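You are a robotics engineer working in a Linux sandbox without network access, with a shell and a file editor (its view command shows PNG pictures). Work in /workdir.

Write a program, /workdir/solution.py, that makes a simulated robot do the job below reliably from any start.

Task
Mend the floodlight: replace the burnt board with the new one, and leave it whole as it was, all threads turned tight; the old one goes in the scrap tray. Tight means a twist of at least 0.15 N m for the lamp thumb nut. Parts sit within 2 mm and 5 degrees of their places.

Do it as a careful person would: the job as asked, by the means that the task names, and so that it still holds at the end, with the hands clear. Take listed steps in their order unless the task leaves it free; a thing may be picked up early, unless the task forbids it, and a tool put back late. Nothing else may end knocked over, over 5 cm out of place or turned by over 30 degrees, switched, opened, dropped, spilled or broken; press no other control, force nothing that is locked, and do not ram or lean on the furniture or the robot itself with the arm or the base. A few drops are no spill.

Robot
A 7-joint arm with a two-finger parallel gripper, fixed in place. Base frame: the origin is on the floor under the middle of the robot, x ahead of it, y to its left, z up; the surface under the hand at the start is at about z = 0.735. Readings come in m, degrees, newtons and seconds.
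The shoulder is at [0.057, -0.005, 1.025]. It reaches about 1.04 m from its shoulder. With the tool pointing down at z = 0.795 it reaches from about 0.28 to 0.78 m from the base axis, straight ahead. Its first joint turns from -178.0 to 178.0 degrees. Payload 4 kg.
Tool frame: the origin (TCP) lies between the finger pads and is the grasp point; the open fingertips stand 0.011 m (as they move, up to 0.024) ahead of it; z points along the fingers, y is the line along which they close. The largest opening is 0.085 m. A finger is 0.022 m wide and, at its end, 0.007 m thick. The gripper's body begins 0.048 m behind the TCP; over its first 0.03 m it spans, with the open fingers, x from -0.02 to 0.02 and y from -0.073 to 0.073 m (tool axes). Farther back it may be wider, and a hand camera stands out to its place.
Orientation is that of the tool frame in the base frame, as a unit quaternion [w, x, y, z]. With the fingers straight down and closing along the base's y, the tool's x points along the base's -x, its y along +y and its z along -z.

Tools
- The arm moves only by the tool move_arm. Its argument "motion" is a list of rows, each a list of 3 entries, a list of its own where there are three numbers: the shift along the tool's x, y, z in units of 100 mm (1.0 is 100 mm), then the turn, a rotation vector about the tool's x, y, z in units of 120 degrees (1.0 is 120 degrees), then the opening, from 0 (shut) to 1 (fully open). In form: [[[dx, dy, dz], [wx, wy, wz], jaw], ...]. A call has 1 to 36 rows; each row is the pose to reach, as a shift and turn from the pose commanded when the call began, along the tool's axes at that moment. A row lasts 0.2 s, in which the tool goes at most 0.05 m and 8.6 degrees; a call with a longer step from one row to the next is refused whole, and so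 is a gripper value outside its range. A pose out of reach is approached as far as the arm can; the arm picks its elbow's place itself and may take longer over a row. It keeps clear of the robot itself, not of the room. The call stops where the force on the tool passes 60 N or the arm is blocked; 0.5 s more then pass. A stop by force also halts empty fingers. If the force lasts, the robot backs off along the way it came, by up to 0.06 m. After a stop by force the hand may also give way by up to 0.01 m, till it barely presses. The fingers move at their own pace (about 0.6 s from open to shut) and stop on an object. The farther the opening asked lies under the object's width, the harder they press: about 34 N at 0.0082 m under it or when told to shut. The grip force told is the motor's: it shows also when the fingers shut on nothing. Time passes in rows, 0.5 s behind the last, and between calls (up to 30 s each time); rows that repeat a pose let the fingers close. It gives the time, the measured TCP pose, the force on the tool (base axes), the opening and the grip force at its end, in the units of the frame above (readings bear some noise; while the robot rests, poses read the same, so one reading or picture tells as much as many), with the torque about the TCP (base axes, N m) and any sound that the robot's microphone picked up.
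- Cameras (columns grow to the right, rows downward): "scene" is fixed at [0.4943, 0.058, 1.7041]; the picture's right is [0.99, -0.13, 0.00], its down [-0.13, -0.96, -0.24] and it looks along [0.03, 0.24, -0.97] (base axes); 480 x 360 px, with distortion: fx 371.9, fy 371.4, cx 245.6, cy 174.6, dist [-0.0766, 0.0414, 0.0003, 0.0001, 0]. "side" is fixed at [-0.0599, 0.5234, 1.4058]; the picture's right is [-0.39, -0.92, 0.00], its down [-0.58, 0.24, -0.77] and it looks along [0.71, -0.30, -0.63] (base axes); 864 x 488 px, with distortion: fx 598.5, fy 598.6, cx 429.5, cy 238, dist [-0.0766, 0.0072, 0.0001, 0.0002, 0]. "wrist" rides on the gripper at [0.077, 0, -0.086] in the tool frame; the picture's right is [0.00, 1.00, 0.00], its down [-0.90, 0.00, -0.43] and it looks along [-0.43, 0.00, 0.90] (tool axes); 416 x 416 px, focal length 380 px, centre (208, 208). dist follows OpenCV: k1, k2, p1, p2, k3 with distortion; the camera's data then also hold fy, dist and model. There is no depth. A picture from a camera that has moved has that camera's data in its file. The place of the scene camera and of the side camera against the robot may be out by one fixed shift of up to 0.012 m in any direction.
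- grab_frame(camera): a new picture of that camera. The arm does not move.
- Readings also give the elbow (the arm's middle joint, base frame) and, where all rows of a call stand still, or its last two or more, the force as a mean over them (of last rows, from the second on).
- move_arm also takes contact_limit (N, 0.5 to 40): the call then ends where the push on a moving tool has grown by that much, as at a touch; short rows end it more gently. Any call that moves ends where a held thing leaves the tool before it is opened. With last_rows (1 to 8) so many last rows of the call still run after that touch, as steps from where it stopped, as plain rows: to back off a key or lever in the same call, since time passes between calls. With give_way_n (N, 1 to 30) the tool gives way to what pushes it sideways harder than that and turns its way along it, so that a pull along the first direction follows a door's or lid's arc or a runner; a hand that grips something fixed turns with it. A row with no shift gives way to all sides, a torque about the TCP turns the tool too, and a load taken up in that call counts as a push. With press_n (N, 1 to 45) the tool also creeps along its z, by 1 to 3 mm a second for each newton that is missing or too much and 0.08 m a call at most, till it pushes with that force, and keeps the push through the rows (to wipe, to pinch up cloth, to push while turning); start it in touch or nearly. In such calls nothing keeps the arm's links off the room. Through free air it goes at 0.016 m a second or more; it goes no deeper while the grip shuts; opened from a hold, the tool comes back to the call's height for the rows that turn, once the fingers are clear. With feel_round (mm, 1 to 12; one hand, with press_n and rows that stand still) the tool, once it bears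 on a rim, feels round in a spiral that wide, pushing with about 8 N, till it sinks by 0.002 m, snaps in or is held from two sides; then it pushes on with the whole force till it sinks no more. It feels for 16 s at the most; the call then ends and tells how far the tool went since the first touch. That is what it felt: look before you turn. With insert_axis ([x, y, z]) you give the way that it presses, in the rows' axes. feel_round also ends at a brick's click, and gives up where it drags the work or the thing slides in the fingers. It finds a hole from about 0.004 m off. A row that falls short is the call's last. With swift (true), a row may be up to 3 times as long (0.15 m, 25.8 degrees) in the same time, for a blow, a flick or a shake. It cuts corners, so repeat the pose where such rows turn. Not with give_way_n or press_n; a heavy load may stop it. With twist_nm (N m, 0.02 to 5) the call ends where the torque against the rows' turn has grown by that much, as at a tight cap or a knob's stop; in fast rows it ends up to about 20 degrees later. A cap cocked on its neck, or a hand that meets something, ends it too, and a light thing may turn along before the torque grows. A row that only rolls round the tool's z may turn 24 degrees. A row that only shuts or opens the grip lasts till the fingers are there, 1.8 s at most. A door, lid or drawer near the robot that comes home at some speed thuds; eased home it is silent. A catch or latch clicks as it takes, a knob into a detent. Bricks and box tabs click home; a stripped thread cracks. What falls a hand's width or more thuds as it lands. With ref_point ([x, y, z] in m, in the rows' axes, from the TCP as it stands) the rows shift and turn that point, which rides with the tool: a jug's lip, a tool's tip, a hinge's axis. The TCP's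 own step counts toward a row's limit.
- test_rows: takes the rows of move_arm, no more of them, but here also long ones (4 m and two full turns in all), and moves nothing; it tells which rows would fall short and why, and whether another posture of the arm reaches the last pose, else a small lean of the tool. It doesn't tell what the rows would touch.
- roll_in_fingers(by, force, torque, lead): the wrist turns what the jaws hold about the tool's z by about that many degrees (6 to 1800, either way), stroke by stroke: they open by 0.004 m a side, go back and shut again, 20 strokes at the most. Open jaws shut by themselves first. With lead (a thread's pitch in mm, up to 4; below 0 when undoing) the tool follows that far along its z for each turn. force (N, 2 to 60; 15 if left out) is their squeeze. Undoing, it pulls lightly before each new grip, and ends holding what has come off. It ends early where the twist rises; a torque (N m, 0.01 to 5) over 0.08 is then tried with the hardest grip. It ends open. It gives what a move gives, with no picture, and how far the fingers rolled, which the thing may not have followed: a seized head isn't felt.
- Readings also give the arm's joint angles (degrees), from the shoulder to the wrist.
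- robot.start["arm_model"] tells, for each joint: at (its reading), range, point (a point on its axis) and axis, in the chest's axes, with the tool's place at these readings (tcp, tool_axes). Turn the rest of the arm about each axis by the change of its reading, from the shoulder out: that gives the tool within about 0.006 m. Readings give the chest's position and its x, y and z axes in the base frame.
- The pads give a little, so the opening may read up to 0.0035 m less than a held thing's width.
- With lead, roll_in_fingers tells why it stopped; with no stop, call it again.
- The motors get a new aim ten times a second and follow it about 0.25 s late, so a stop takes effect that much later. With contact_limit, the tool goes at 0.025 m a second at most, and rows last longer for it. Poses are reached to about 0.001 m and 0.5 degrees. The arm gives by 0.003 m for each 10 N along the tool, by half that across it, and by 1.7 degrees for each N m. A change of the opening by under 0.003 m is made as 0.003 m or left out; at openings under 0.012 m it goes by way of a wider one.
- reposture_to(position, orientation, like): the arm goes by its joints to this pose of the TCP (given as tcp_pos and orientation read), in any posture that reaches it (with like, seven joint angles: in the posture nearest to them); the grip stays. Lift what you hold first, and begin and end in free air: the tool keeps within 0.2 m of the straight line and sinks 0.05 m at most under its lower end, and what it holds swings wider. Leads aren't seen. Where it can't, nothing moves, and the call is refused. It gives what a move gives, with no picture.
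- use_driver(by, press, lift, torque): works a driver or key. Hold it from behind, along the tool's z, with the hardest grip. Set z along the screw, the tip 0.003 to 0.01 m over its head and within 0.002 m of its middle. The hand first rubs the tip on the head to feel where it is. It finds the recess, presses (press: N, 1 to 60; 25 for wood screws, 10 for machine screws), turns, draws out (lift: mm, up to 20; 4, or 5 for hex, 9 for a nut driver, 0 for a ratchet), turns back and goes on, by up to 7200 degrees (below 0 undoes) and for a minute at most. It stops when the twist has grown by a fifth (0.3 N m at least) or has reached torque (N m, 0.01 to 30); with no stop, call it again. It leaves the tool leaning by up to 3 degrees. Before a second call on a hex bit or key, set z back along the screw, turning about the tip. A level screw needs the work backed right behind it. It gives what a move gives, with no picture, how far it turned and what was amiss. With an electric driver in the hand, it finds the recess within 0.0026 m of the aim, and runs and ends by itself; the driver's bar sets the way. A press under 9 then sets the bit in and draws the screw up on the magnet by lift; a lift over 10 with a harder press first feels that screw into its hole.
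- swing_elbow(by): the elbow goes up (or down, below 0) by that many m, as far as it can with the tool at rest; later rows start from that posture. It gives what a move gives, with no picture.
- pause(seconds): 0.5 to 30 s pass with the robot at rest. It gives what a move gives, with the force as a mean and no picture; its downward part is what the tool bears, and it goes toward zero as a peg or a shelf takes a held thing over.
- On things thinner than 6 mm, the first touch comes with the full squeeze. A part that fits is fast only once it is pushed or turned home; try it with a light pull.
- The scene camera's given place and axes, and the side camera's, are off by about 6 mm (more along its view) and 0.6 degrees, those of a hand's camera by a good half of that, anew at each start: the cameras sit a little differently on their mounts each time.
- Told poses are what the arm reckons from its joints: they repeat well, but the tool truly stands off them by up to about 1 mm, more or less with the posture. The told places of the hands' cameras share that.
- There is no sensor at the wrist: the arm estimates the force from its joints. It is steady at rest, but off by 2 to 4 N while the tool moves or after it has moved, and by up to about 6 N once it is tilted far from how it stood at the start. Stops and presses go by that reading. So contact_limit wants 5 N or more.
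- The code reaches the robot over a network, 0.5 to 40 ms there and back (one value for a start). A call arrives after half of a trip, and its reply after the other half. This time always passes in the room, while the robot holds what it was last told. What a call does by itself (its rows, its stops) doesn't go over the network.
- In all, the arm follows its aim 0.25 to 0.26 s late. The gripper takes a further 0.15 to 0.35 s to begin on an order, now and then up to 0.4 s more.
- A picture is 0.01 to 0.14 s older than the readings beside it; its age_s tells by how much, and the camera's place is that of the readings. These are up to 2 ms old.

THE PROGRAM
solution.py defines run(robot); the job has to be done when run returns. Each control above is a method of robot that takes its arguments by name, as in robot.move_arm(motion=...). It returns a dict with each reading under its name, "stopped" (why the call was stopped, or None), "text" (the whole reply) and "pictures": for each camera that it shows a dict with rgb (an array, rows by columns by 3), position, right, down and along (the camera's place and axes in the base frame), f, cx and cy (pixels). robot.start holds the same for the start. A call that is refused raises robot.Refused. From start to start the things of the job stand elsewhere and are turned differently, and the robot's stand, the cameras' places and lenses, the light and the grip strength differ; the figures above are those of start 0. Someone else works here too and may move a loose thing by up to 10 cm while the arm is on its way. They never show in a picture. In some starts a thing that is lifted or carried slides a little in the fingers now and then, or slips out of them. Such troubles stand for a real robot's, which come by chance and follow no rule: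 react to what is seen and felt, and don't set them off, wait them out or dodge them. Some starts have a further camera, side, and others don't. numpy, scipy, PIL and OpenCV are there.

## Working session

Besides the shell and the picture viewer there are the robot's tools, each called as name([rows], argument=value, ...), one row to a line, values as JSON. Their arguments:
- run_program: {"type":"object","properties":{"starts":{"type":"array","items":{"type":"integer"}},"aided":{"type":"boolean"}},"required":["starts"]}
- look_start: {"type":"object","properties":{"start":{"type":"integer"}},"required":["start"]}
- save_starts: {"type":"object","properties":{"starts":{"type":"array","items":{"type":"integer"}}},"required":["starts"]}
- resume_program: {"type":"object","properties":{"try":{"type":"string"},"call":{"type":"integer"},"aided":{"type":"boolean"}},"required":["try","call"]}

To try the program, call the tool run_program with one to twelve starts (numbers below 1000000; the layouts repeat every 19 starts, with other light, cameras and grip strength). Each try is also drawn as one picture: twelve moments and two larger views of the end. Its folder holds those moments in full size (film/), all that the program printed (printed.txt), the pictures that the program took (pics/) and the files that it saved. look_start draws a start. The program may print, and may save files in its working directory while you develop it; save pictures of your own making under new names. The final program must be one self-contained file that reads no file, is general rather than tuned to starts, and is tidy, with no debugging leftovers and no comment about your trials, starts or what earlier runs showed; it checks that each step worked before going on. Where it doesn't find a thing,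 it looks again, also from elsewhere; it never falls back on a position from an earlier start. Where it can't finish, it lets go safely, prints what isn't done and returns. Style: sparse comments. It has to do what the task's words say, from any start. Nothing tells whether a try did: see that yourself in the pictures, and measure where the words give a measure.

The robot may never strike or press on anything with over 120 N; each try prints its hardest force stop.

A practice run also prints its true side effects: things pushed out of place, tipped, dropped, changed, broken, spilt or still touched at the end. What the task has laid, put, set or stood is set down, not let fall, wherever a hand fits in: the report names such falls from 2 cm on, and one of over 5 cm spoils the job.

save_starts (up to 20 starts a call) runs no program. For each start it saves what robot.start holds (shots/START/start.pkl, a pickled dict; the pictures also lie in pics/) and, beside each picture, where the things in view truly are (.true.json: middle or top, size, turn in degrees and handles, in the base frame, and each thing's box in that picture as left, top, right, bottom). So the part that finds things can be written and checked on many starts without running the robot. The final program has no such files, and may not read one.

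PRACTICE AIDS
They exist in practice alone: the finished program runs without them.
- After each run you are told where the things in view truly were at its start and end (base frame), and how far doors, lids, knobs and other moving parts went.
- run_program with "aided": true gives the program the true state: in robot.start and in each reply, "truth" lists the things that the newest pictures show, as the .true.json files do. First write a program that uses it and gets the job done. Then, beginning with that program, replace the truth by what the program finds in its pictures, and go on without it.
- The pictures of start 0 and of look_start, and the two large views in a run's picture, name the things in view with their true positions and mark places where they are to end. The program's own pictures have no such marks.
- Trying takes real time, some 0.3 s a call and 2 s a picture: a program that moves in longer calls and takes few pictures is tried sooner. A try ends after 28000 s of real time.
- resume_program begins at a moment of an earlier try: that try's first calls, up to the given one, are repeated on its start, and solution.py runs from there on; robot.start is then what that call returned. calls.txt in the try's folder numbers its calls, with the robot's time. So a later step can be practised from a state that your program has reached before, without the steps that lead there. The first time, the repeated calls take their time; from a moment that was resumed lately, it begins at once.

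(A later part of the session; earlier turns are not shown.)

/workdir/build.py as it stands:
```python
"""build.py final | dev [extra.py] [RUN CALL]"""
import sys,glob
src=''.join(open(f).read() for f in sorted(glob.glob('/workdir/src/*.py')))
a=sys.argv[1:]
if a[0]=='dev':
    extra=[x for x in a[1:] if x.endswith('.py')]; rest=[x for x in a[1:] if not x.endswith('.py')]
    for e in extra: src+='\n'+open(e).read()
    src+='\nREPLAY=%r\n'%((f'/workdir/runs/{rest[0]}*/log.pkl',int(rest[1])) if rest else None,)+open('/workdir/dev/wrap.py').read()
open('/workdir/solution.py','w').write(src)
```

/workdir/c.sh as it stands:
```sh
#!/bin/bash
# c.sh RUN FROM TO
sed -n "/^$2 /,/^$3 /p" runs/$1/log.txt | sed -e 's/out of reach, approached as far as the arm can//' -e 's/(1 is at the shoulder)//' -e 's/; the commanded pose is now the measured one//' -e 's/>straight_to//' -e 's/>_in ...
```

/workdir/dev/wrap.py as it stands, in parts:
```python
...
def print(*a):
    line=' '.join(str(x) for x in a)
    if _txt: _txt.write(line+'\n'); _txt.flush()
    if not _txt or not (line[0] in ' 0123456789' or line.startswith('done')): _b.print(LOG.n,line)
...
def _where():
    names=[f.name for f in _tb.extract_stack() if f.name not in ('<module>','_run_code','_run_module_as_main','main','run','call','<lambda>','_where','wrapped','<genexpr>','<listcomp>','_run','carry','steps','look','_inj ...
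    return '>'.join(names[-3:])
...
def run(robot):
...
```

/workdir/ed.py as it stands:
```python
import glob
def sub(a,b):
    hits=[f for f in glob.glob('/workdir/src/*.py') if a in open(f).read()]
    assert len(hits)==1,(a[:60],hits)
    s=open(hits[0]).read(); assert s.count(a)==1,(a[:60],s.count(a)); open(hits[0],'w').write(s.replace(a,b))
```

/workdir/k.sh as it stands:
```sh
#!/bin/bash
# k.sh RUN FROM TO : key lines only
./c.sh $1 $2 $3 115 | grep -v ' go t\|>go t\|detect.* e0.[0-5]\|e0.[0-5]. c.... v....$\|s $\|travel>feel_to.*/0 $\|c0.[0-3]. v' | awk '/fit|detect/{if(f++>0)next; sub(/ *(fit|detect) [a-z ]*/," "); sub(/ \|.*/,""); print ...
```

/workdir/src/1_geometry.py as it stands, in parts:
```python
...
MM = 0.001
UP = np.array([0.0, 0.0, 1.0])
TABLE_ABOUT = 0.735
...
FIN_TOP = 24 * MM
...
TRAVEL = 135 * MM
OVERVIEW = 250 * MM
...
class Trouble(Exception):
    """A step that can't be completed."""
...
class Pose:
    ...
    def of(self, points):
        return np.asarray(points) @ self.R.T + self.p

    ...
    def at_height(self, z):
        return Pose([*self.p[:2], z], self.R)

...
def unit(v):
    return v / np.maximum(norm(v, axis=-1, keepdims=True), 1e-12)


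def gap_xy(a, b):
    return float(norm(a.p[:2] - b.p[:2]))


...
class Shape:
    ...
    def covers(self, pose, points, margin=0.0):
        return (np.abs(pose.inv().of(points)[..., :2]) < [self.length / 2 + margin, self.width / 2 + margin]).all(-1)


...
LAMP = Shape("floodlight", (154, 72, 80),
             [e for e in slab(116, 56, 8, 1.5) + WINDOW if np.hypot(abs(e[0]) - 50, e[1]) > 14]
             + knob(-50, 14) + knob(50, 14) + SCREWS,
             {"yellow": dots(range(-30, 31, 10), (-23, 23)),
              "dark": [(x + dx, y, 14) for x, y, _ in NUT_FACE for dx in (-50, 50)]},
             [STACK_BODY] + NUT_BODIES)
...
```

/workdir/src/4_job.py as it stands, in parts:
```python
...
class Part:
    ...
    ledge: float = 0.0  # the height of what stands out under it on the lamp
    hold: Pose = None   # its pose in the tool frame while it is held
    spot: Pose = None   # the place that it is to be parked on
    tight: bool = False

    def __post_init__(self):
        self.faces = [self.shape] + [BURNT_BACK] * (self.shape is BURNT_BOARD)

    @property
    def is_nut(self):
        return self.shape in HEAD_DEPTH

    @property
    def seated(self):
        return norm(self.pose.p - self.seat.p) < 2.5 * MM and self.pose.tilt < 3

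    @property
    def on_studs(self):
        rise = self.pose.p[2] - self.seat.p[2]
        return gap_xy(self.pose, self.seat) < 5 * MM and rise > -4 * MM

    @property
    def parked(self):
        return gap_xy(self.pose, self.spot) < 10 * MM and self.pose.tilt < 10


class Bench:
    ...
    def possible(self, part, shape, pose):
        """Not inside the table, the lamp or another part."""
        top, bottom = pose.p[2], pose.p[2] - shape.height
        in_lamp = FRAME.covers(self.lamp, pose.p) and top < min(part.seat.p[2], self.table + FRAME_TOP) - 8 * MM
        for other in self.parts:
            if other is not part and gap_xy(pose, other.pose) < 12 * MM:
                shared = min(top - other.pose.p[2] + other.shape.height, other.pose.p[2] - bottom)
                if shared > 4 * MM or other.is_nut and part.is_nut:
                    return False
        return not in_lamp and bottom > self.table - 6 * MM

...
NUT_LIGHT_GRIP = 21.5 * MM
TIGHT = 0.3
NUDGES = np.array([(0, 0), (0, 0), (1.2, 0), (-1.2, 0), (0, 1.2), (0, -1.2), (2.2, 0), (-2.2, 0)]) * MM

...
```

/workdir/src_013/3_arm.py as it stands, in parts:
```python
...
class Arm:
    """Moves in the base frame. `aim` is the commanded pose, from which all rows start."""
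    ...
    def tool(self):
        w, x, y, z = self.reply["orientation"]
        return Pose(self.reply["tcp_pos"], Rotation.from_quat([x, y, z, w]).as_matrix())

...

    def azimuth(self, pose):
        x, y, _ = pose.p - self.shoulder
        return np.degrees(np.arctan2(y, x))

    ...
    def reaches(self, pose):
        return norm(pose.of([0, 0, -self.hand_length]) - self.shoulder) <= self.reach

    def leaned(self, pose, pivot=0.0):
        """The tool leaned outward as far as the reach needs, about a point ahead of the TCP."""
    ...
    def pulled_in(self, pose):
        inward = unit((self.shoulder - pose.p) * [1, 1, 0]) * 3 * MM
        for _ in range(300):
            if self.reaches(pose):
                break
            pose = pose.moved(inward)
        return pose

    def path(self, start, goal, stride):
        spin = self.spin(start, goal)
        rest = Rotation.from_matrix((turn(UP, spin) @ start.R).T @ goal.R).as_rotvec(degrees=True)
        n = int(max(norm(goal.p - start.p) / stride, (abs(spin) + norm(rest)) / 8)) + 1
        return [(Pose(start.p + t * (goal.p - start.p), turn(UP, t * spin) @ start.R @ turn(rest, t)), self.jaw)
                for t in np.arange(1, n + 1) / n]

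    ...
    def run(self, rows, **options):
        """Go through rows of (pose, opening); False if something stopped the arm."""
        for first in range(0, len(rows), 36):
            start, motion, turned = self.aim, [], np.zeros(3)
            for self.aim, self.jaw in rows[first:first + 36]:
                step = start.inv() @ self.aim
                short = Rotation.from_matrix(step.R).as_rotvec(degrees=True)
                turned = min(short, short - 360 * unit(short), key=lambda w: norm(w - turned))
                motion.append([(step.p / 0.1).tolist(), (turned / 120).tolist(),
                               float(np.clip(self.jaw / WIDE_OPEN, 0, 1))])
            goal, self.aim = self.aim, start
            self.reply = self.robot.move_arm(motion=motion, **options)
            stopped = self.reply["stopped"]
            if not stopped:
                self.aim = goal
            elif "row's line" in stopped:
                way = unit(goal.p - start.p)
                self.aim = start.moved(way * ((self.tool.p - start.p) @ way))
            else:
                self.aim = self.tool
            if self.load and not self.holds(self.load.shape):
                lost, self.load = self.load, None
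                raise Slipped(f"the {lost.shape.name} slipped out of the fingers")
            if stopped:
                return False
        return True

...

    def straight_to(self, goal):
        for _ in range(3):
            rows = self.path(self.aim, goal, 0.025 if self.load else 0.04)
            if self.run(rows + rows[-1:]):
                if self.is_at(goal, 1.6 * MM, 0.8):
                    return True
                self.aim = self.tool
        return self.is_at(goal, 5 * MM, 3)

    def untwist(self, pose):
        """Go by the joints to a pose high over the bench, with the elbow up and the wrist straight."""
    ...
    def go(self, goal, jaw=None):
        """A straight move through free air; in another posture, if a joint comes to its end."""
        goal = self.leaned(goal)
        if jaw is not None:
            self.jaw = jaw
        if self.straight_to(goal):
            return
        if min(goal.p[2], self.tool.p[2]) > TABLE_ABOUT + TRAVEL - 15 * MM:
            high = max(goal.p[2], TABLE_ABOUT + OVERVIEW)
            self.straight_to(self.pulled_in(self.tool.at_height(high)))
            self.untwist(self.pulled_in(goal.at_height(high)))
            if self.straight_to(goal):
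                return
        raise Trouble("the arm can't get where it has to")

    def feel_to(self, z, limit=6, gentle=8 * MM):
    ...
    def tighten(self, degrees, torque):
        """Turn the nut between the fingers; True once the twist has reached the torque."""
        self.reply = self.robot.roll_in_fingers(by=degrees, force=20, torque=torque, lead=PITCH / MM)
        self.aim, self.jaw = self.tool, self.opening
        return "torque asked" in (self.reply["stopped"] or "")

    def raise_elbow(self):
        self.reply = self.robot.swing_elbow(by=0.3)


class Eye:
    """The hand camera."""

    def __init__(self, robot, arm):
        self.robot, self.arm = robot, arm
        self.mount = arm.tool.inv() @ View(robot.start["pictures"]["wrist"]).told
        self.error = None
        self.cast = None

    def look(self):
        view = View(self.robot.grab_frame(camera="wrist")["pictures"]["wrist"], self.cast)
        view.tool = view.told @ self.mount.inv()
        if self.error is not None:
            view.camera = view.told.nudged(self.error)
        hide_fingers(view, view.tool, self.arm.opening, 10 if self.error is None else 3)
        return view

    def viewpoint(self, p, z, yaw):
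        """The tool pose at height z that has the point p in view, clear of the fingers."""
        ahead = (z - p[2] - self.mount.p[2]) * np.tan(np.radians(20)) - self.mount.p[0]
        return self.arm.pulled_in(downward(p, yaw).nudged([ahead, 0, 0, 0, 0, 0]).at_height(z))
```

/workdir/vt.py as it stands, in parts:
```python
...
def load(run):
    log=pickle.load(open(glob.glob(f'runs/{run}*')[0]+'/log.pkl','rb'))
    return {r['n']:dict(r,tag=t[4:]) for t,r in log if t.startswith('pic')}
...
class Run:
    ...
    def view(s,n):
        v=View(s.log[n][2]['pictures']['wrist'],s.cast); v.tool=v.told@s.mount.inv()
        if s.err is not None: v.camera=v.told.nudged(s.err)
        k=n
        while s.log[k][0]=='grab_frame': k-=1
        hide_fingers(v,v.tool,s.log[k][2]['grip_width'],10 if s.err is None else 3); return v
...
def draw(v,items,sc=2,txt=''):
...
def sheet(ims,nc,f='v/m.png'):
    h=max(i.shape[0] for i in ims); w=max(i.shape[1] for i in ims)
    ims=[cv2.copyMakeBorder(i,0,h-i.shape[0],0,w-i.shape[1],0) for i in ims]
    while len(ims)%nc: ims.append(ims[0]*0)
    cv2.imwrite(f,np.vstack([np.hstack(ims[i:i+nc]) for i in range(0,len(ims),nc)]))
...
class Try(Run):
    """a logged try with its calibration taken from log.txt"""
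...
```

View /workdir/runs/021_start59/film.png

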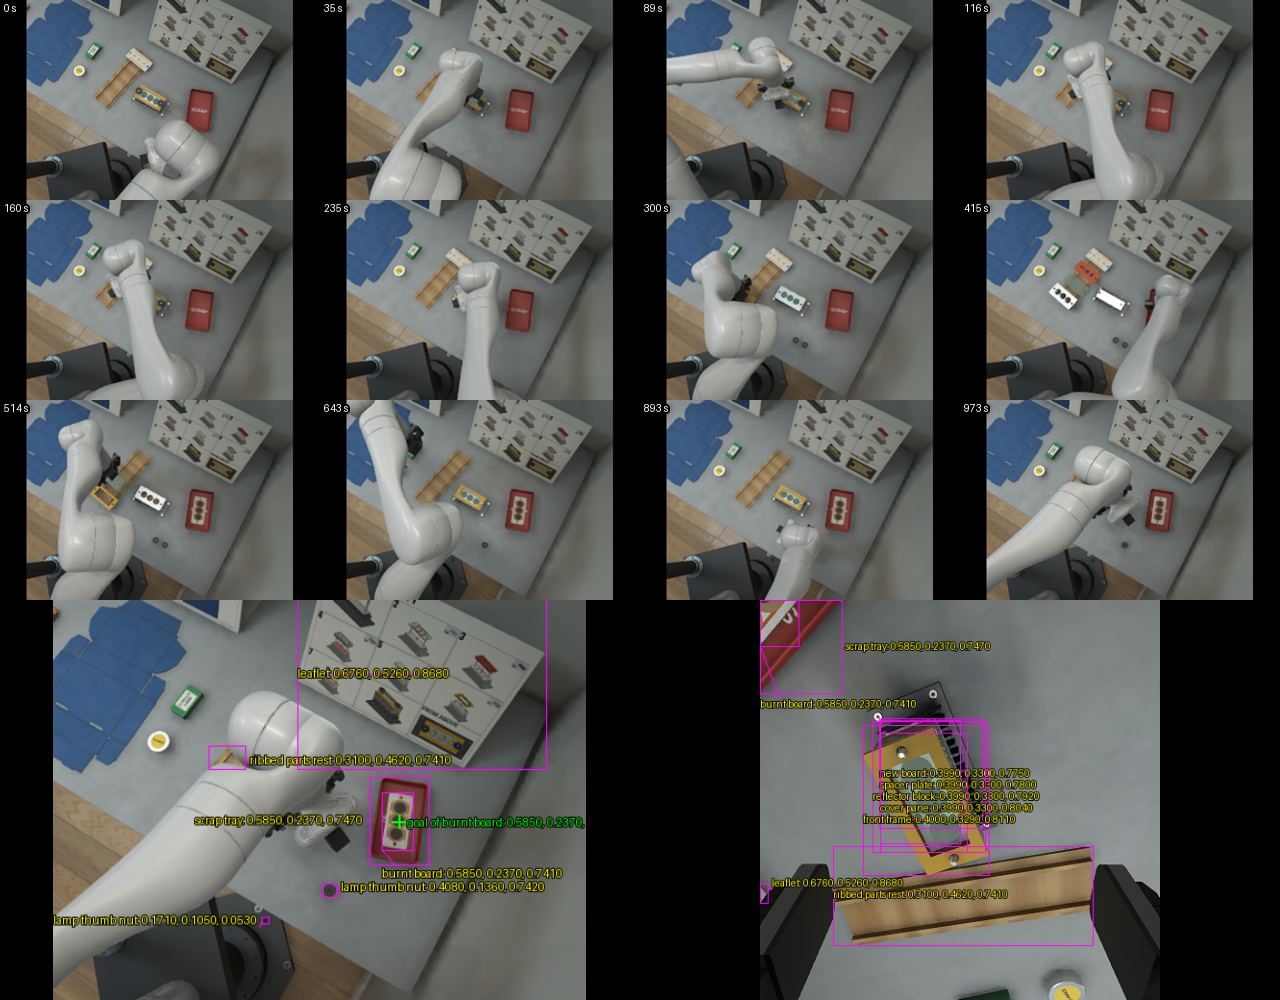

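```bash
cd /workdir; cat > t32.py <<'E'
import pickle,glob,sys,numpy as np,re
u=np.array([1,-1,0])/2**.5
L=pickle.load(open('runs/021_start59/log.pkl','rb'))
for n in (338,339,341):
    r=L[n][2]
    if 'elbow' in r: print(n,r['elbow'],np.dot(r['elbow'],u))
for d in sorted(glob.glob(sys.argv[1])):
    try: L=pickle.load(open(d+'/log.pkl','rb'))
    except Exception: continue
    c=[l for l in open(d+'/log.txt') if 'calibrate' in l]
    if not c: continue
    x=[float(t) for t in re.findall(r'-?\d+\.?\d*',c[-1])]; lamp=np.array(x[6:9])/1000
    rows=[(np.dot(l[2]['elbow'],u),n,l[3].split('>')[-2:],l[2]['elbow'][2]) for n,l in enumerate(L) if 'elbow' in l[2] and l[0]!='grab_frame']
    m=max(rows); lo=min(r[3] for r in rows); mn=min(rows)
    print(d[5:],'lamp u %.3f v %.3f'%(lamp@u,(lamp[0]+lamp[1])/2**.5),'max elbow-lamp %.3f'%(m[0]-lamp@u),m[1:],'min %.3f'%(mn[0]-lamp@u),'lowest',lo)
E
python3 t32.py 'runs/021_start59'; python3 t32.py 'runs/01[1237]*' | tail -n +3
```

```text
338 [0.352, -0.1371, 1.295] 0.34584592667834035
339 [0.3821, -0.154, 1.248] 0.3790799453941081
341 [0.383, -0.153, 1.2471] 0.3790092347159894
021_start59 lamp u 0.049 v 0.515 max elbow-lamp 0.331 (340, ['travel', 'go'], 1.246) min -0.252 lowest 1.1949
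341 [0.383, -0.153, 1.2471] 0.3790092347159894
011_start21 lamp u 0.050 v 0.515 max elbow-lamp 0.272 (327, ['start_thread', 'feel_to'], 1.208) min -0.249 lowest 1.1921
011_start27 lamp u 0.201 v 0.566 max elbow-lamp 0.197 (319, ['pick_up', 'grip'], 1.1981) min -0.296 lowest 1.0759
011_start28 lamp u 0.200 v 0.565 max elbow-lamp 0.170 (49, ['release', 'grip'], 1.224) min -0.309 lowest 1.0289
011_start30 lamp u 0.100 v 0.614 max elbow-lamp 0.198 (323, ['start_thread', 'feel_to'], 1.182) min -0.234 lowest 1.147
011_start33 lamp u 0.050 v 0.664 max elbow-lamp 0.218 (343, ['go', 'straight_to'], 1.2499) min -0.188 lowest 1.12
011_start37 lamp u 0.149 v 0.515 max elbow-lamp 0.206 (321, ['start_thread', 'feel_to'], 1.216) min -0.294 lowest 1.2079
012_start12 lamp u 0.050 v 0.614 max elbow-lamp 0.254 (81, ['release', 'grip'], 1.2601) min -0.232 lowest 1.111
012_start28 lamp u 0.200 v 0.565 max elbow-lamp 0.153 (49, ['release', 'grip'], 1.2441) min -0.292 lowest 1.1989
012_start29 lamp u 0.050 v 0.565 max elbow-lamp 0.257 (313, ['pick_up', 'grip'], 1.2631) min -0.240 lowest 1.1601
012_start33 lamp u 0.050 v 0.664 max elbow-lamp 0.215 (47, ['set_down', 'feel_to'], 1.2691) min -0.185 lowest 1.131
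012_start42 lamp u 0.050 v 0.615 max elbow-lamp 0.209 (57, ['release', 'grip'], 1.265) min -0.217 lowest 1.103
012_start44 lamp u -0.001 v 0.615 max elbow-lamp 0.254 (46, ['travel', 'feel_to'], 1.2752) min -0.186 lowest 1.1509
013_start50 lamp u 0.049 v 0.615 max elbow-lamp 0.284 (439, ['grip', '_inj_run'], 1.2301) min -0.214 lowest 1.0938
013_start51 lamp u 0.150 v 0.565 max elbow-lamp 0.178 (404, ['grip', '_inj_run'], 1.2321) min -0.294 lowest 1.1209
013_start52 lamp u 0.049 v 0.665 max elbow-lamp 0.284 (430, ['grip', '_inj_run'], 1.1961) min -0.185 lowest 1.132
013_start53 lamp u 0.050 v 0.665 max elbow-lamp 0.244 (496, ['feel_to', '_inj_run'], 1.087) min -0.174 lowest 1.0631
013_start54 lamp u 0.200 v 0.665 max elbow-lamp 0.159 (435, ['feel_to', '_inj_run'], 1.2009) min -0.241 lowest 1.1499
013_start55 lamp u 0.049 v 0.715 max elbow-lamp 0.272 (0, [''], 1.336) min -0.135 lowest 1.101
017_start100 lamp u -0.000 v 0.566 max elbow-lamp 0.271 (361, ['start_thread', 'feel_to'], 1.2068) min -0.209 lowest 1.2068
017_start101 lamp u -0.000 v 0.615 max elbow-lamp 0.311 (308, ['pick_up', 'grip'], 1.2421) min -0.191 lowest 1.1481
017_start102 lamp u 0.050 v 0.615 max elbow-lamp 0.230 (79, ['release', 'grip'], 1.2839) min -0.218 lowest 1.182
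017_start103 lamp u 0.201 v 0.564 max elbow-lamp 0.180 (49, ['release', 'grip'], 1.2339) min -0.303 lowest 1.1989
017_start104 lamp u 0.200 v 0.565 max elbow-lamp 0.193 (311, ['pick_up', 'grip'], 1.2222) min -0.297 lowest 1.202
017_start61 lamp u 0.050 v 0.616 max elbow-lamp 0.267 (87, ['release', 'grip'], 1.2548) min -0.218 lowest 1.1041
```

```bash
cd /workdir; cp -r src src_021; cat > t33.py <<'E'
from vt import *
for name in ('017_start101','017_start103'):
    L=pickle.load(open(f'runs/{name}/log.pkl','rb'))
    class R: start=L[0][2]
    arm=Arm(R)
    out=[]
    for n,l in enumerate(L):
        if l[0] in ('swing_elbow','reposture_to'):
            for k in (n-1,n):
                if 'elbow' not in L[k][2]: continue
                arm.reply=L[k][2]; w=arm.tool.of([0,0,-arm.hand_length])
                out.append(round(float(unit(np.cross(w-arm.shoulder,UP))@(np.array(arm.reply['elbow'])-arm.shoulder)),3))
            out.append('|')
    print(name,*out)
print(L[0][2]['arm_model']['range'])
E
python3 t33.py
```

```text
017_start101 0.012 0.007 | -0.021 -0.021 | 0.079 0.007 | 0.064 0.061 | 0.122 0.022 |
017_start103 -0.012 0.009 | -0.066 -0.042 | 0.109 0.036 | 0.062 0.037 | 0.115 0.053 |
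[[-175.0, 175.0], [-126.0, 126.0], [-175.0, 175.0], [2.0, 145.0], [-175.0, 175.0], [-117.0, 117.0], [-175.0, 175.0]]
```

```bash
cd /workdir; cat > e5.py <<'E'
from ed import sub
sub('''    def azimuth(self, pose):
''','''    @property
    def high_up(self):
        return self.tool.p[2] > TABLE_ABOUT + TRAVEL - 15 * MM

    def wrist(self, pose):
        """The wrist's place, from the shoulder."""
        return pose.of([0, 0, -self.hand_length]) - self.shoulder

    def azimuth(self, pose):
''')
sub('''        return norm(pose.of([0, 0, -self.hand_length]) - self.shoulder) <= self.reach
''','''        return norm(self.wrist(pose)) <= self.reach
''')
sub('''            stopped = self.reply["stopped"]
''','''            stopped = self.reply["stopped"] or next((key for key in self.reply if "out of reach" in key), None)
''')
sub('''    def straight_to(self, goal):
        for _ in range(3):
            rows = self.path(self.aim, goal, 0.025 if self.load else 0.04)
            if self.run(rows + rows[-1:]):
''','''    def raise_elbow(self):
        self.reply = self.robot.swing_elbow(by=0.3)

    def keep_elbow_in(self):
        aside = unit(np.cross(self.wrist(self.tool), UP)) @ (self.reply["elbow"] - self.shoulder)
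        if self.high_up and abs(aside) > 0.09:
            self.raise_elbow()

    def sweep(self, rows):
        """A long move goes in legs, because the elbow swings out toward the room as the hand turns."""
        if len(rows) < 6:
            return self.run(rows)
        for leg in np.array_split(np.arange(len(rows)), 1 + len(rows) // 10):
            self.keep_elbow_in()
            if not self.run([rows[i] for i in leg]):
                return False
        self.keep_elbow_in()
        return True

    def straight_to(self, goal):
        for _ in range(3):
            rows = self.path(self.aim, goal, 0.025 if self.load else 0.04)
            if self.sweep(rows + rows[-1:]):
''')
sub('''        return "torque asked" in (self.reply["stopped"] or "")

    def raise_elbow(self):
        self.reply = self.robot.swing_elbow(by=0.3)
''','''        return "torque asked" in (self.reply["stopped"] or "")
''')
sub('''        """A straight move through free air; in another posture, if a joint comes to its end."""
        goal = self.leaned(goal)
        if jaw is not None:
            self.jaw = jaw
        if self.straight_to(goal):
            return
        if min(goal.p[2], self.tool.p[2]) > TABLE_ABOUT + TRAVEL - 15 * MM:
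            high = max(goal.p[2], TABLE_ABOUT + OVERVIEW)
            self.straight_to(self.pulled_in(self.tool.at_height(high)))
            self.untwist(self.pulled_in(goal.at_height(high)))
            if self.straight_to(goal):
                return
        raise Trouble("the arm can't get where it has to")
''','''        """A straight move through free air; in another posture, if a joint comes to its end or the wrist flips."""
        goal = self.leaned(goal)
        if jaw is not None:
            self.jaw = jaw
        arrived = self.straight_to(goal)
        flipped = self.reply["joint angles"][5] < 0
        if (flipped or not arrived) and self.high_up and goal.p[2] > TABLE_ABOUT + TRAVEL - 15 * MM:
            high = max(goal.p[2], TABLE_ABOUT + OVERVIEW)
            self.straight_to(self.pulled_in(self.tool.at_height(high)))
            self.untwist(self.pulled_in(goal.at_height(high)))
            arrived = self.straight_to(goal)
        if not arrived:
            raise Trouble("the arm can't get where it has to")
''')
sub('''        for other in self.parts:
            if other is not part and gap_xy(pose, other.pose) < 12 * MM:
                shared = min(top - other.pose.p[2] + other.shape.height, other.pose.p[2] - bottom)
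                if shared > 4 * MM or other.is_nut and part.is_nut:
                    return False
''','''        if part.is_nut and LAMP.covers(self.lamp, pose.p, 3 * MM) and bottom < self.table + FIN_TOP - 4 * MM:
            return False
        for other in self.parts:
            if other is not part:
                gap = gap_xy(pose, other.pose)
                shared = min(top - other.pose.p[2] + other.shape.height, other.pose.p[2] - bottom)
                if gap < 12 * MM and shared > 4 * MM or gap < 20 * MM and other.is_nut and part.is_nut:
                    return False
''')
sub("TIGHT = 0.3\n","TIGHT = 0.33\n")
E
python3 e5.py; cat > dev/plan.json <<'E'
{"58":{"13":["up",60],"14":["left",100]},
 "59":{"13":["left",60],"14":["up",45]},
 "61":{"1":["far",100],"2":["up",30],"13":["up",35],"14":["left",40]}}
E
sed -i "s/'_inj_run','straight_to'/'_inj_run','sweep','straight_to'/" dev/wrap.py; python3 build.py dev dev/inject.py
```

```text
(no output)
```

run_program(starts=[58,59,61,101,105,106])

```text
start 58: the program ran to its end; ended at 1056 s after 467 calls; force stops 0; side effects: none; picture: runs/022_start58/film.png
truly, at the start (base frame, m): new board middle [0.524, 0.519, 0.749], turned -33.0 degrees; spacer plate middle [0.576, 0.293, 0.78], turned -45.0 degrees; reflector block middle [0.576, 0.293, 0.792], turned -45.0 degrees; cover pane middle [0.576, 0.293, 0.804], turned -45.0 degrees; front frame middle [0.576, 0.293, 0.811], turned -45.0 degrees; lamp thumb nut middle [0.541, 0.329, 0.822], turned -45.0 degrees; lamp thumb nut middle [0.612, 0.258, 0.822], turned -45.0 degrees; burnt board middle [0.576, 0.293, 0.775], turned -45.0 degrees; scrap tray top [0.643, 0.116, 0.739], turned -62.0 degrees; ribbed parts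 rest middle [0.467, 0.431, 0.741], turned -33.0 degrees
truly, at the end (base frame, m): new board middle [0.577, 0.294, 0.775], turned -45.0 degrees; spacer plate middle [0.577, 0.294, 0.78], turned -45.0 degrees; reflector block middle [0.577, 0.294, 0.792], turned -45.0 degrees; cover pane middle [0.577, 0.293, 0.804], turned -45.0 degrees; front frame middle [0.577, 0.294, 0.811], turned -45.0 degrees; lamp thumb nut middle [0.541, 0.329, 0.822], turned -42.0 degrees; lamp thumb nut middle [0.612, 0.258, 0.822], turned 130.0 degrees; burnt board middle [0.642, 0.115, 0.741], turned -152.0 degrees; scrap tray top [0.643, 0.116, 0.739], turned -62.0 degrees; scrap tray middle [0.643, 0.116, 0.747], turned -62.0 degrees; ribbed parts rest middle [0.468, 0.431, 0.741], turned -33.0 degrees; leaflet middle [0.837, 0.48, 0.868], turned -53.0 degrees
truly, parts that move: blue shipping box right back ear turns from 90 (shut) to 0 (open) degrees: 0 at the start, 0 to 0 on the way, 0 at the end; blue shipping box right lid wing turns from 90 (shut) to 0 (open) degrees: 0 at the start, 0 to 0 on the way, 0 at the end; blue shipping box back wall turns from 90 (shut) to 0 (open) degrees: -0 at the start, -0 to -0 on the way, -0 at the end; blue shipping box lid turns from 90 (shut) to 0 (open) degrees: -0 at the start, -0 to -0 on the way, -0 at the end
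280 INJECT 13 ['up', 60]
282 Looking again: the thumb nut slipped out of the fingers.
359 Looking again: the thumb nut had fallen over.
416 INJECT 14 ['left', 100]
418 Looking again: the thumb nut slipped out of the fingers.
465 The floodlight is mended.

start 59: the program ran to its end; ended at 776 s after 431 calls; force stops 0; side effects: none; picture: runs/022_start59/film.png
truly, at the start (base frame, m): new board middle [0.396, 0.522, 0.749], turned -55.0 degrees; spacer plate middle [0.4, 0.329, 0.78], turned -45.0 degrees; reflector block middle [0.4, 0.329, 0.792], turned -45.0 degrees; cover pane middle [0.4, 0.329, 0.804], turned -45.0 degrees; front frame middle [0.4, 0.329, 0.811], turned -45.0 degrees; lamp thumb nut middle [0.364, 0.364, 0.822], turned -45.0 degrees; lamp thumb nut middle [0.435, 0.293, 0.822], turned -45.0 degrees; burnt board middle [0.4, 0.329, 0.775], turned -45.0 degrees; scrap tray top [0.585, 0.237, 0.739], turned -25.0 degrees; scrap tray middle [0.585, 0.237, 0.747], turned -25.0 degrees
truly, at the end (base frame, m): new board middle [0.4, 0.329, 0.775], turned -45.0 degrees; spacer plate middle [0.4, 0.328, 0.78], turned -45.0 degrees; reflector block middle [0.4, 0.329, 0.792], turned -45.0 degrees; cover pane middle [0.4, 0.329, 0.804], turned -45.0 degrees; front frame middle [0.4, 0.329, 0.811], turned -45.0 degrees; lamp thumb nut middle [0.366, 0.291, 0.747], turned -47.0 degrees; lamp thumb nut middle [0.408, 0.137, 0.742], turned 56.0 degrees; burnt board middle [0.584, 0.237, 0.741], turned -115.0 degrees; scrap tray top [0.585, 0.237, 0.739], turned -25.0 degrees; ribbed parts rest middle [0.31, 0.462, 0.741], turned -55.0 degrees; scrap tray middle [0.585, 0.237, 0.747], turned -25.0 degrees; spare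 cell case middle [0.209, 0.619, 0.744], turned -49.0 degrees; leaflet middle [0.676, 0.526, 0.868], turned -45.0 degrees
truly, parts that move: blue shipping box right side turns from 90 (shut) to 0 (open) degrees: 0 at the start, 0 to 0 on the way, 0 at the end; blue shipping box right back ear turns from 90 (shut) to 0 (open) degrees: 0 at the start, 0 to 0 on the way, 0 at the end; blue shipping box right front ear turns from 90 (shut) to 0 (open) degrees: -0 at the start, -0 to -0 on the way, -0 at the end; blue shipping box right lid wing turns from 90 (shut) to 0 (open) degrees: 0 at the start, 0 to 0 on the way, 0 at the end
283 INJECT 13 ['left', 60]
285 Looking again: the thumb nut slipped out of the fingers.
429 Not done, from this step on: screw the thumb nut tight (the thumb nut can't be gripped).

start 61: the program ran to its end; ended at 1059 s after 502 calls; force stops 0; side effects: none; picture: runs/022_start61/film.png
truly, at the start (base frame, m): new board middle [0.47, 0.595, 0.749], turned -55.0 degrees; spacer plate middle [0.47, 0.4, 0.78], turned -45.0 degrees; reflector block middle [0.47, 0.4, 0.792], turned -45.0 degrees; cover pane middle [0.47, 0.4, 0.804], turned -45.0 degrees; front frame middle [0.47, 0.4, 0.811], turned -45.0 degrees; lamp thumb nut middle [0.435, 0.435, 0.822], turned -45.0 degrees; lamp thumb nut middle [0.506, 0.364, 0.822], turned -45.0 degrees; burnt board middle [0.47, 0.4, 0.775], turned -45.0 degrees; scrap tray top [0.667, 0.364, 0.739], turned -61.0 degrees; blue shipping box right front ear middle [0.088, 0.625, 0.736], turned to -0.0 degrees (shut 90.0, open 0.0); o-ring tin middle [0.202, 0.612, 0.744], turned -37.0 degrees; blue shipping box right side middle [0.15, 0.686, 0.736], turned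 to 0.0 degrees (shut 90.0, open 0.0); blue shipping box inner wall middle [-0.031, 0.669, 0.736], turned to -0.0 degrees (shut 90.0, open 0.0); blue shipping box wall top middle [-0.012, 0.688, 0.736], turned to -0.0 degrees (shut 90.0, open 0.0); blue shipping box front wall middle [0.007, 0.707, 0.736], turned to -0.0 degrees (shut 90.0, open 0.0); spare cell case middle [0.279, 0.689, 0.744], turned -49.0 degrees
truly, at the end (base frame, m): new board middle [0.47, 0.4, 0.775], turned -45.0 degrees; spacer plate middle [0.47, 0.4, 0.78], turned -45.0 degrees; reflector block middle [0.47, 0.4, 0.792], turned -45.0 degrees; cover pane middle [0.47, 0.4, 0.804], turned -45.0 degrees; front frame middle [0.47, 0.4, 0.811], turned -45.0 degrees; lamp thumb nut middle [0.435, 0.435, 0.822], turned -172.0 degrees; lamp thumb nut middle [0.188, 0.021, 0.053], turned 52.0 degrees; burnt board middle [0.668, 0.362, 0.741], turned -153.0 degrees; scrap tray top [0.668, 0.364, 0.739], turned -61.0 degrees; scrap tray middle [0.668, 0.364, 0.747], turned -61.0 degrees; leaflet middle [0.746, 0.605, 0.868], turned -44.0 degrees; ribbed parts rest middle [0.385, 0.534, 0.741], turned -55.0 degrees
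truly, parts that move: blue shipping box right front ear turns from 90 (shut) to 0 (open) degrees: -0 at the start, -0 to -0 on the way, -0 at the end; blue shipping box right side turns from 90 (shut) to 0 (open) degrees: 0 at the start, 0 to 0 on the way, 0 at the end; blue shipping box inner wall turns from 90 (shut) to 0 (open) degrees: -0 at the start, -0 to -0 on the way, -0 at the end; blue shipping box wall top turns from 90 (shut) to 0 (open) degrees: -0 at the start, -0 to -0 on the way, -0 at the end; blue shipping box front wall turns from 90 (shut) to 0 (open) degrees: -0 at the start, -0 to -0 on the way, -0 at the end; blue shipping box right back ear turns from 90 (shut) to 0 (open) degrees: 0 at the start, 0 to 0 on the way, 0 at the end; blue shipping box right lid wing turns from 90 (shut) to 0 (open) degrees: 0 at the start, 0 to 0 on the way, 0 at the end
59 INJECT 1 ['far', 100]
61 Looking again: the thumb nut slipped out of the fingers.
320 INJECT 13 ['up', 35]
322 Looking again: the thumb nut slipped out of the fingers.
389 Looking again: the thumb nut had fallen over.
447 INJECT 14 ['left', 40]
449 Looking again: the thumb nut slipped out of the fingers.
500 Not done, from this step on: screw the thumb nut tight (the place is out of reach).

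start 101: the program ran to its end; ended at 868 s after 372 calls; force stops 0; side effects: none; picture: runs/022_start101/film.png
truly, at the start (base frame, m): new board middle [0.433, 0.581, 0.749], turned -62.0 degrees; spacer plate middle [0.435, 0.435, 0.78], turned -45.0 degrees; reflector block middle [0.435, 0.435, 0.792], turned -45.0 degrees; cover pane middle [0.435, 0.435, 0.804], turned -45.0 degrees; front frame middle [0.435, 0.435, 0.811], turned -45.0 degrees; lamp thumb nut middle [0.4, 0.47, 0.822], turned -45.0 degrees; lamp thumb nut middle [0.47, 0.4, 0.822], turned -45.0 degrees; burnt board middle [0.435, 0.435, 0.775], turned -45.0 degrees; scrap tray top [0.565, 0.373, 0.739], turned -23.0 degrees; ribbed parts rest middle [0.34, 0.532, 0.741], turned -62.0 degrees; scrap tray middle [0.565, 0.373, 0.747], turned -23.0 degrees
truly, at the end (base frame, m): new board middle [0.436, 0.435, 0.775], turned -45.0 degrees; spacer plate middle [0.436, 0.435, 0.78], turned -45.0 degrees; reflector block middle [0.434, 0.435, 0.792], turned -45.0 degrees; cover pane middle [0.435, 0.434, 0.804], turned -45.0 degrees; front frame middle [0.436, 0.435, 0.811], turned -45.0 degrees; lamp thumb nut middle [0.4, 0.47, 0.822], turned 53.0 degrees; lamp thumb nut middle [0.47, 0.4, 0.822], turned 36.0 degrees; burnt board middle [0.566, 0.374, 0.741], turned -113.0 degrees; scrap tray top [0.565, 0.373, 0.739], turned -23.0 degrees; scrap tray middle [0.565, 0.373, 0.747], turned -23.0 degrees; ribbed parts rest middle [0.34, 0.532, 0.741], turned -62.0 degrees; leaflet middle [0.693, 0.608, 0.868], turned -39.0 degrees
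truly, parts that move: blue shipping box right side turns from 90 (shut) to 0 (open) degrees: 0 at the start, 0 to 0 on the way, 0 at the end; blue shipping box right back ear turns from 90 (shut) to 0 (open) degrees: 0 at the start, 0 to 0 on the way, 0 at the end; blue shipping box right front ear turns from 90 (shut) to 0 (open) degrees: -0 at the start, -0 to -0 on the way, -0 at the end; blue shipping box right lid wing turns from 90 (shut) to 0 (open) degrees: 0 at the start, 0 to 0 on the way, 0 at the end
370 The floodlight is mended.

start 105: the program ran to its end; ended at 866 s after 386 calls; force stops 0; side effects: none; picture: runs/022_start105/film.png
truly, at the start (base frame, m): new board middle [0.378, 0.568, 0.749], turned -42.0 degrees; spacer plate middle [0.435, 0.364, 0.78], turned -45.0 degrees; reflector block middle [0.435, 0.364, 0.792], turned -45.0 degrees; cover pane middle [0.435, 0.364, 0.804], turned -45.0 degrees; front frame middle [0.435, 0.364, 0.811], turned -45.0 degrees; lamp thumb nut middle [0.4, 0.4, 0.822], turned -45.0 degrees; lamp thumb nut middle [0.47, 0.329, 0.822], turned -45.0 degrees; burnt board middle [0.435, 0.364, 0.775], turned -45.0 degrees; scrap tray top [0.507, 0.226, 0.739], turned -32.0 degrees; ribbed parts rest middle [0.308, 0.489, 0.741], turned -42.0 degrees; o-ring tin middle [0.166, 0.576, 0.744], turned -37.0 degrees
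truly, at the end (base frame, m): new board middle [0.435, 0.364, 0.775], turned -45.0 degrees; spacer plate middle [0.434, 0.364, 0.78], turned -45.0 degrees; reflector block middle [0.435, 0.364, 0.792], turned -45.0 degrees; cover pane middle [0.434, 0.364, 0.804], turned -45.0 degrees; front frame middle [0.434, 0.364, 0.811], turned -45.0 degrees; lamp thumb nut middle [0.4, 0.4, 0.822], turned 59.0 degrees; lamp thumb nut middle [0.47, 0.329, 0.822], turned 41.0 degrees; burnt board middle [0.507, 0.227, 0.741], turned -122.0 degrees; scrap tray top [0.507, 0.226, 0.739], turned -32.0 degrees; scrap tray middle [0.507, 0.226, 0.747], turned -32.0 degrees; ribbed parts rest middle [0.308, 0.49, 0.741], turned -42.0 degrees; leaflet middle [0.72, 0.497, 0.868], turned -52.0 degrees
truly, parts that move: blue shipping box right side turns from 90 (shut) to 0 (open) degrees: 0 at the start, 0 to 0 on the way, 0 at the end; blue shipping box right back ear turns from 90 (shut) to 0 (open) degrees: 0 at the start, 0 to 0 on the way, 0 at the end; blue shipping box right lid wing turns from 90 (shut) to 0 (open) degrees: 0 at the start, 0 to 0 on the way, 0 at the end
153 Looking again: the spacer plate slipped out of the fingers.
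384 The floodlight is mended.

start 106: the program ran to its end; ended at 891 s after 361 calls; force stops 0; side effects: none; picture: runs/022_start106/film.png
truly, at the start (base frame, m): new board middle [0.389, 0.547, 0.749], turned -53.0 degrees; spacer plate middle [0.506, 0.364, 0.78], turned -45.0 degrees; reflector block middle [0.506, 0.364, 0.792], turned -45.0 degrees; cover pane middle [0.506, 0.364, 0.804], turned -45.0 degrees; front frame middle [0.506, 0.364, 0.811], turned -45.0 degrees; lamp thumb nut middle [0.47, 0.4, 0.822], turned -45.0 degrees; lamp thumb nut middle [0.541, 0.329, 0.822], turned -45.0 degrees; burnt board middle [0.506, 0.364, 0.775], turned -45.0 degrees; scrap tray top [0.709, 0.261, 0.739], turned -24.0 degrees
truly, at the end (base frame, m): new board middle [0.506, 0.365, 0.775], turned -45.0 degrees; spacer plate middle [0.505, 0.364, 0.78], turned -45.0 degrees; reflector block middle [0.506, 0.365, 0.792], turned -45.0 degrees; cover pane middle [0.506, 0.364, 0.804], turned -45.0 degrees; front frame middle [0.506, 0.365, 0.811], turned -45.0 degrees; lamp thumb nut middle [0.47, 0.4, 0.822], turned 54.0 degrees; lamp thumb nut middle [0.541, 0.329, 0.822], turned 46.0 degrees; burnt board middle [0.709, 0.264, 0.741], turned -114.0 degrees; scrap tray top [0.709, 0.261, 0.739], turned -24.0 degrees; scrap tray middle [0.709, 0.261, 0.747], turned -24.0 degrees; leaflet middle [0.671, 0.633, 0.868], turned -52.0 degrees; ribbed parts rest middle [0.306, 0.483, 0.741], turned -53.0 degrees
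truly, parts that move: blue shipping box right side turns from 90 (shut) to 0 (open) degrees: 0 at the start, 0 to 0 on the way, 0 at the end; blue shipping box right back ear turns from 90 (shut) to 0 (open) degrees: 0 at the start, 0 to 0 on the way, 0 at the end; blue shipping box right lid wing turns from 90 (shut) to 0 (open) degrees: 0 at the start, 0 to 0 on the way, 0 at the end; blue shipping box right front ear turns from 90 (shut) to 0 (open) degrees: -0 at the start, -0 to -0 on the way, -0 at the end; blue shipping box inner wall turns from 90 (shut) to 0 (open) degrees: -0 at the start, -0 to -0 on the way, -0 at the end; blue shipping box front wall turns from 90 (shut) to 0 (open) degrees: -0 at the start, -0 to -0 on the way, -0 at the end
359 The floodlight is mended.
```

```bash
cd /workdir; python3 t32.py 'runs/022*' | tail -n +4; python3 - <<'E'
import glob,re
for d in sorted(glob.glob('runs/0*')):
    try: L=open(d+'/log.txt').read().split('\n')
    except OSError: continue
    step=0; inj=False; last=''
    for l in L:
        if l.startswith('done'): step+=1; inj=False
        if l.startswith('INJECT'): inj=True
        if re.match(r'\d+ ',l) and 'PIC' not in l: last=l
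        if 'slipped out' in l:
            if not inj: print(d[5:],step,l[19:-27],last.split(' F ')[0][:70])
            inj=False
E
./k.sh 022_start59 285 345 | cut -c1-120
```

```text
022_start101 lamp u -0.000 v 0.615 max elbow-lamp 0.237 (344, ['screw_on', 'swing_back'], 1.21) min -0.186 lowest 1.1741
022_start105 lamp u 0.049 v 0.564 max elbow-lamp 0.238 (359, ['screw_on', 'swing_back'], 1.2219) min -0.240 lowest 1.2169
022_start106 lamp u 0.099 v 0.615 max elbow-lamp 0.223 (0, [''], 1.331) min -0.241 lowest 1.1571
022_start58 lamp u 0.201 v 0.615 max elbow-lamp 0.118 (449, ['screw_on', 'swing_back'], 1.1959) min -0.458 lowest 1.048
022_start59 lamp u 0.049 v 0.515 max elbow-lamp 0.251 (79, ['unscrew', 'stroke'], 1.248) min -0.247 lowest 1.242
022_start61 lamp u 0.050 v 0.616 max elbow-lamp 0.206 (102, ['unscrew', 'stroke'], 1.2179) min -0.369 lowest 1.0247
009_start4 12  260 pick_up>lift>go t560.5 [388.4 320.4 842.2]
010_start18 5 reflector block  122 pick_up>lift>feel_to t326.6 [471.3 257.4 841.8]
010_start2 3 front frame  90 pick_up>lift>feel_to t291.3 [398.4 328.5 856.1]
011_start27 8 new board  176 lift>go>straight_to t423.5 [453.7 436.1 784.6]
011_start33 3 front frame  90 travel>go>straight_to t292.4 [428.5 358.1 869.2]
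011_start33 9 spacer plate  190 travel>go>straight_to t450.7 [505.2 433.9 868.8]
011_start33 11 cover pane  258 rise>go>straight_to t549.7 [331.6 479.6 869.1]
012_start12 6 spacer plate  151 travel>go>straight_to t389.4 [402.9 499.  869.4]
012_start42 5 reflector block  131 pick_up>lift>feel_to t367.4 [470.5 400.  839.8]
012_start42 7 burnt board  176 pick_up>lift>feel_to t436.4 [470.2 399.7 819.5]
017_start100 6 spacer plate  140 pick_up>lift>feel_to t367.8 [399.7 400.6 871.1]
017_start102 4 cover pane  110 set_down>travel>feel_to t319.7 [249.2 487.5 853.8]
022_start105 6 spacer plate  153 pick_up>lift>feel_to t402.0 [433.5 363.8 845.5]
Looking again: the thumb nut slipped out of the fingers.
286 grip [368.2 303.6 869.9] F [-1.0, -0.6, 0.4] w32.8/0 
287 PIC289 PIC 0.2s [405.6 139.3 751.4] y2.4 t3.4 e0.97 c1.00 v0.87
293 PIC296 PIC299 PIC [367.1 295.6 764.5] y-137.0 t3.5 e0.98 c1.00 v1.00
303 PIC306 PIC309 PIC [366.8 295.6 764.2] y-137.2 t3.3 e0.98 c1.00 v1.00
313 PIC316 PIC319 PIC [366.8 295.5 764.4] y-137.3 t3.3 e0.98 c1.00 v1.00
323 PIC326 PIC329 PIC [366.9 295.8 764.5] y-137.2 t3.3 e0.98 c1.00 v1.00
333 PIC336 PIC339 PIC [366.6 295.9 764.6] y-137.0 t3.5 e0.98 c1.00 v1.00
343 PIC
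```

```bash
cd /workdir; ./c.sh 022_start59 296 310 150; python3 - <<'E'
from vt import *
r=Try('022_start59')
ims=[draw(r.view(n),[],1,str(n)) for n in (296,299,303)]
sheet(ims,3)
E
```

```text
296 PIC pick_up>locate>look_at
      fit thumb nut [367.9 296.3 763.9] y-140.5 t0.9 e0.55 c0.00 v1.00
      detect thumb nut 0.2s [250.7 173.8 761.9] y-0.0 t0.4 e0.21 c1.00 v1.00 | [243.7 166.2 753.5] y0.0 t0.8 e0.18 c1.00 v1.00
      detect thumb nut 0.1s [388.3 349.1 829.7] y0.0 t2.6 e0.37 c0.00 v1.00 | [420.9 316.5 830. ] y-0.0 t1.0 e0.42 c0.00 v1.00
297 look_at>travel>go t605.9 [357.  310.4 934.8] F [-0.1, -0.4, -0.8] w84.7/0 
298 look_at>travel>go t607.4 [353.1 327.  985. ] F [0.8, -0.9, -0.6] w84.7/0 
299 PIC locate>looks_around>look_at
      fit thumb nut [367.1 295.6 764.5] y-137.0 t3.5 e0.98 c1.00 v1.00
      fit thumb nut [368.6 294.2 755.5] y0.3 t0.0 e0.45 c1.00 v1.00
      fit thumb nut [368.7 294.6 752.1] y3.7 t1.2 e0.55 c1.00 v1.00
      fit thumb nut [363.8 292.4 759.8] y4.7 t0.0 e0.62 c1.00 v1.00
300 pick_up>travel>go t609.1 [361.7 308.  920.8] F [-0.7, -1.0, 1.1] w33.1/0 
301 pick_up>travel>go t610.7 [368.2 292.6 869.8] F [-1.3, 0.2, 1.9] w33.1/0 
302 pick_up>travel>feel_to t614.2 [367.7 292.9 797.9] F [-1.1, -0.9, 1.5] w33.1/0 
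303 PIC pick_up
      fit thumb nut [366.6 291.2 753.5] y-134.2 t6.6 e0.19 c0.00 v1.00
      detect thumb nut 0.1s 
      detect thumb nut 0.0s 
304 travel>rise>go t615.5 [367.8 292.8 870.3] F [-0.9, -0.2, 0.7] w33.1/0 
305 look_at>travel>go t617.0 [363.8 288.8 870. ] F [-0.4, -0.2, 0.6] w85.3/0 
306 PIC pick_up>locate>look_at
      fit thumb nut [370.6 293.7 764.4] y-133.1 t1.2 e0.52 c0.00 v1.00
      detect thumb nut 0.2s [183.3 213.2 750. ] y-0.0 t1.1 e0.36 c1.00 v1.00 | [188.4 242.6 764.8] y-0.1 t2.0 e0.19 c1.00 v1.00
      detect thumb nut 0.1s [388.1 349.8 843.5] y-0.0 t2.1 e0.26 c0.17 v1.00 | [388.4 349.2 830.5] y0.0 t1.5 e0.38 c0.00 v1.00
307 look_at>travel>go t618.8 [358.  309.9 934.9] F [-0.1, 0.0, 0.0] w85.3/0 
308 look_at>travel>go t620.2 [353.7 325.9 984.9] F [-0.2, -1.3, 0.3] w85.3/0 
309 PIC locate>looks_around>look_at
      fit thumb nut [366.8 295.6 764.2] y-137.2 t3.3 e0.98 c1.00 v1.00
      fit thumb nut [368.8 293.7 753.7] y0.3 t0.0 e0.50 c1.00 v1.00
      fit thumb nut [368.6 294.3 750.7] y4.7 t1.6 e0.64 c1.00 v1.00
      fit thumb nut [362.7 295.4 759.8] y5.1 t0.0 e0.67 c1.00 v1.00
310 pick_up>travel>go t622.0 [360.9 307.6 921.1] F [-1.3, -1.0, 1.8] w33.1/0 
```

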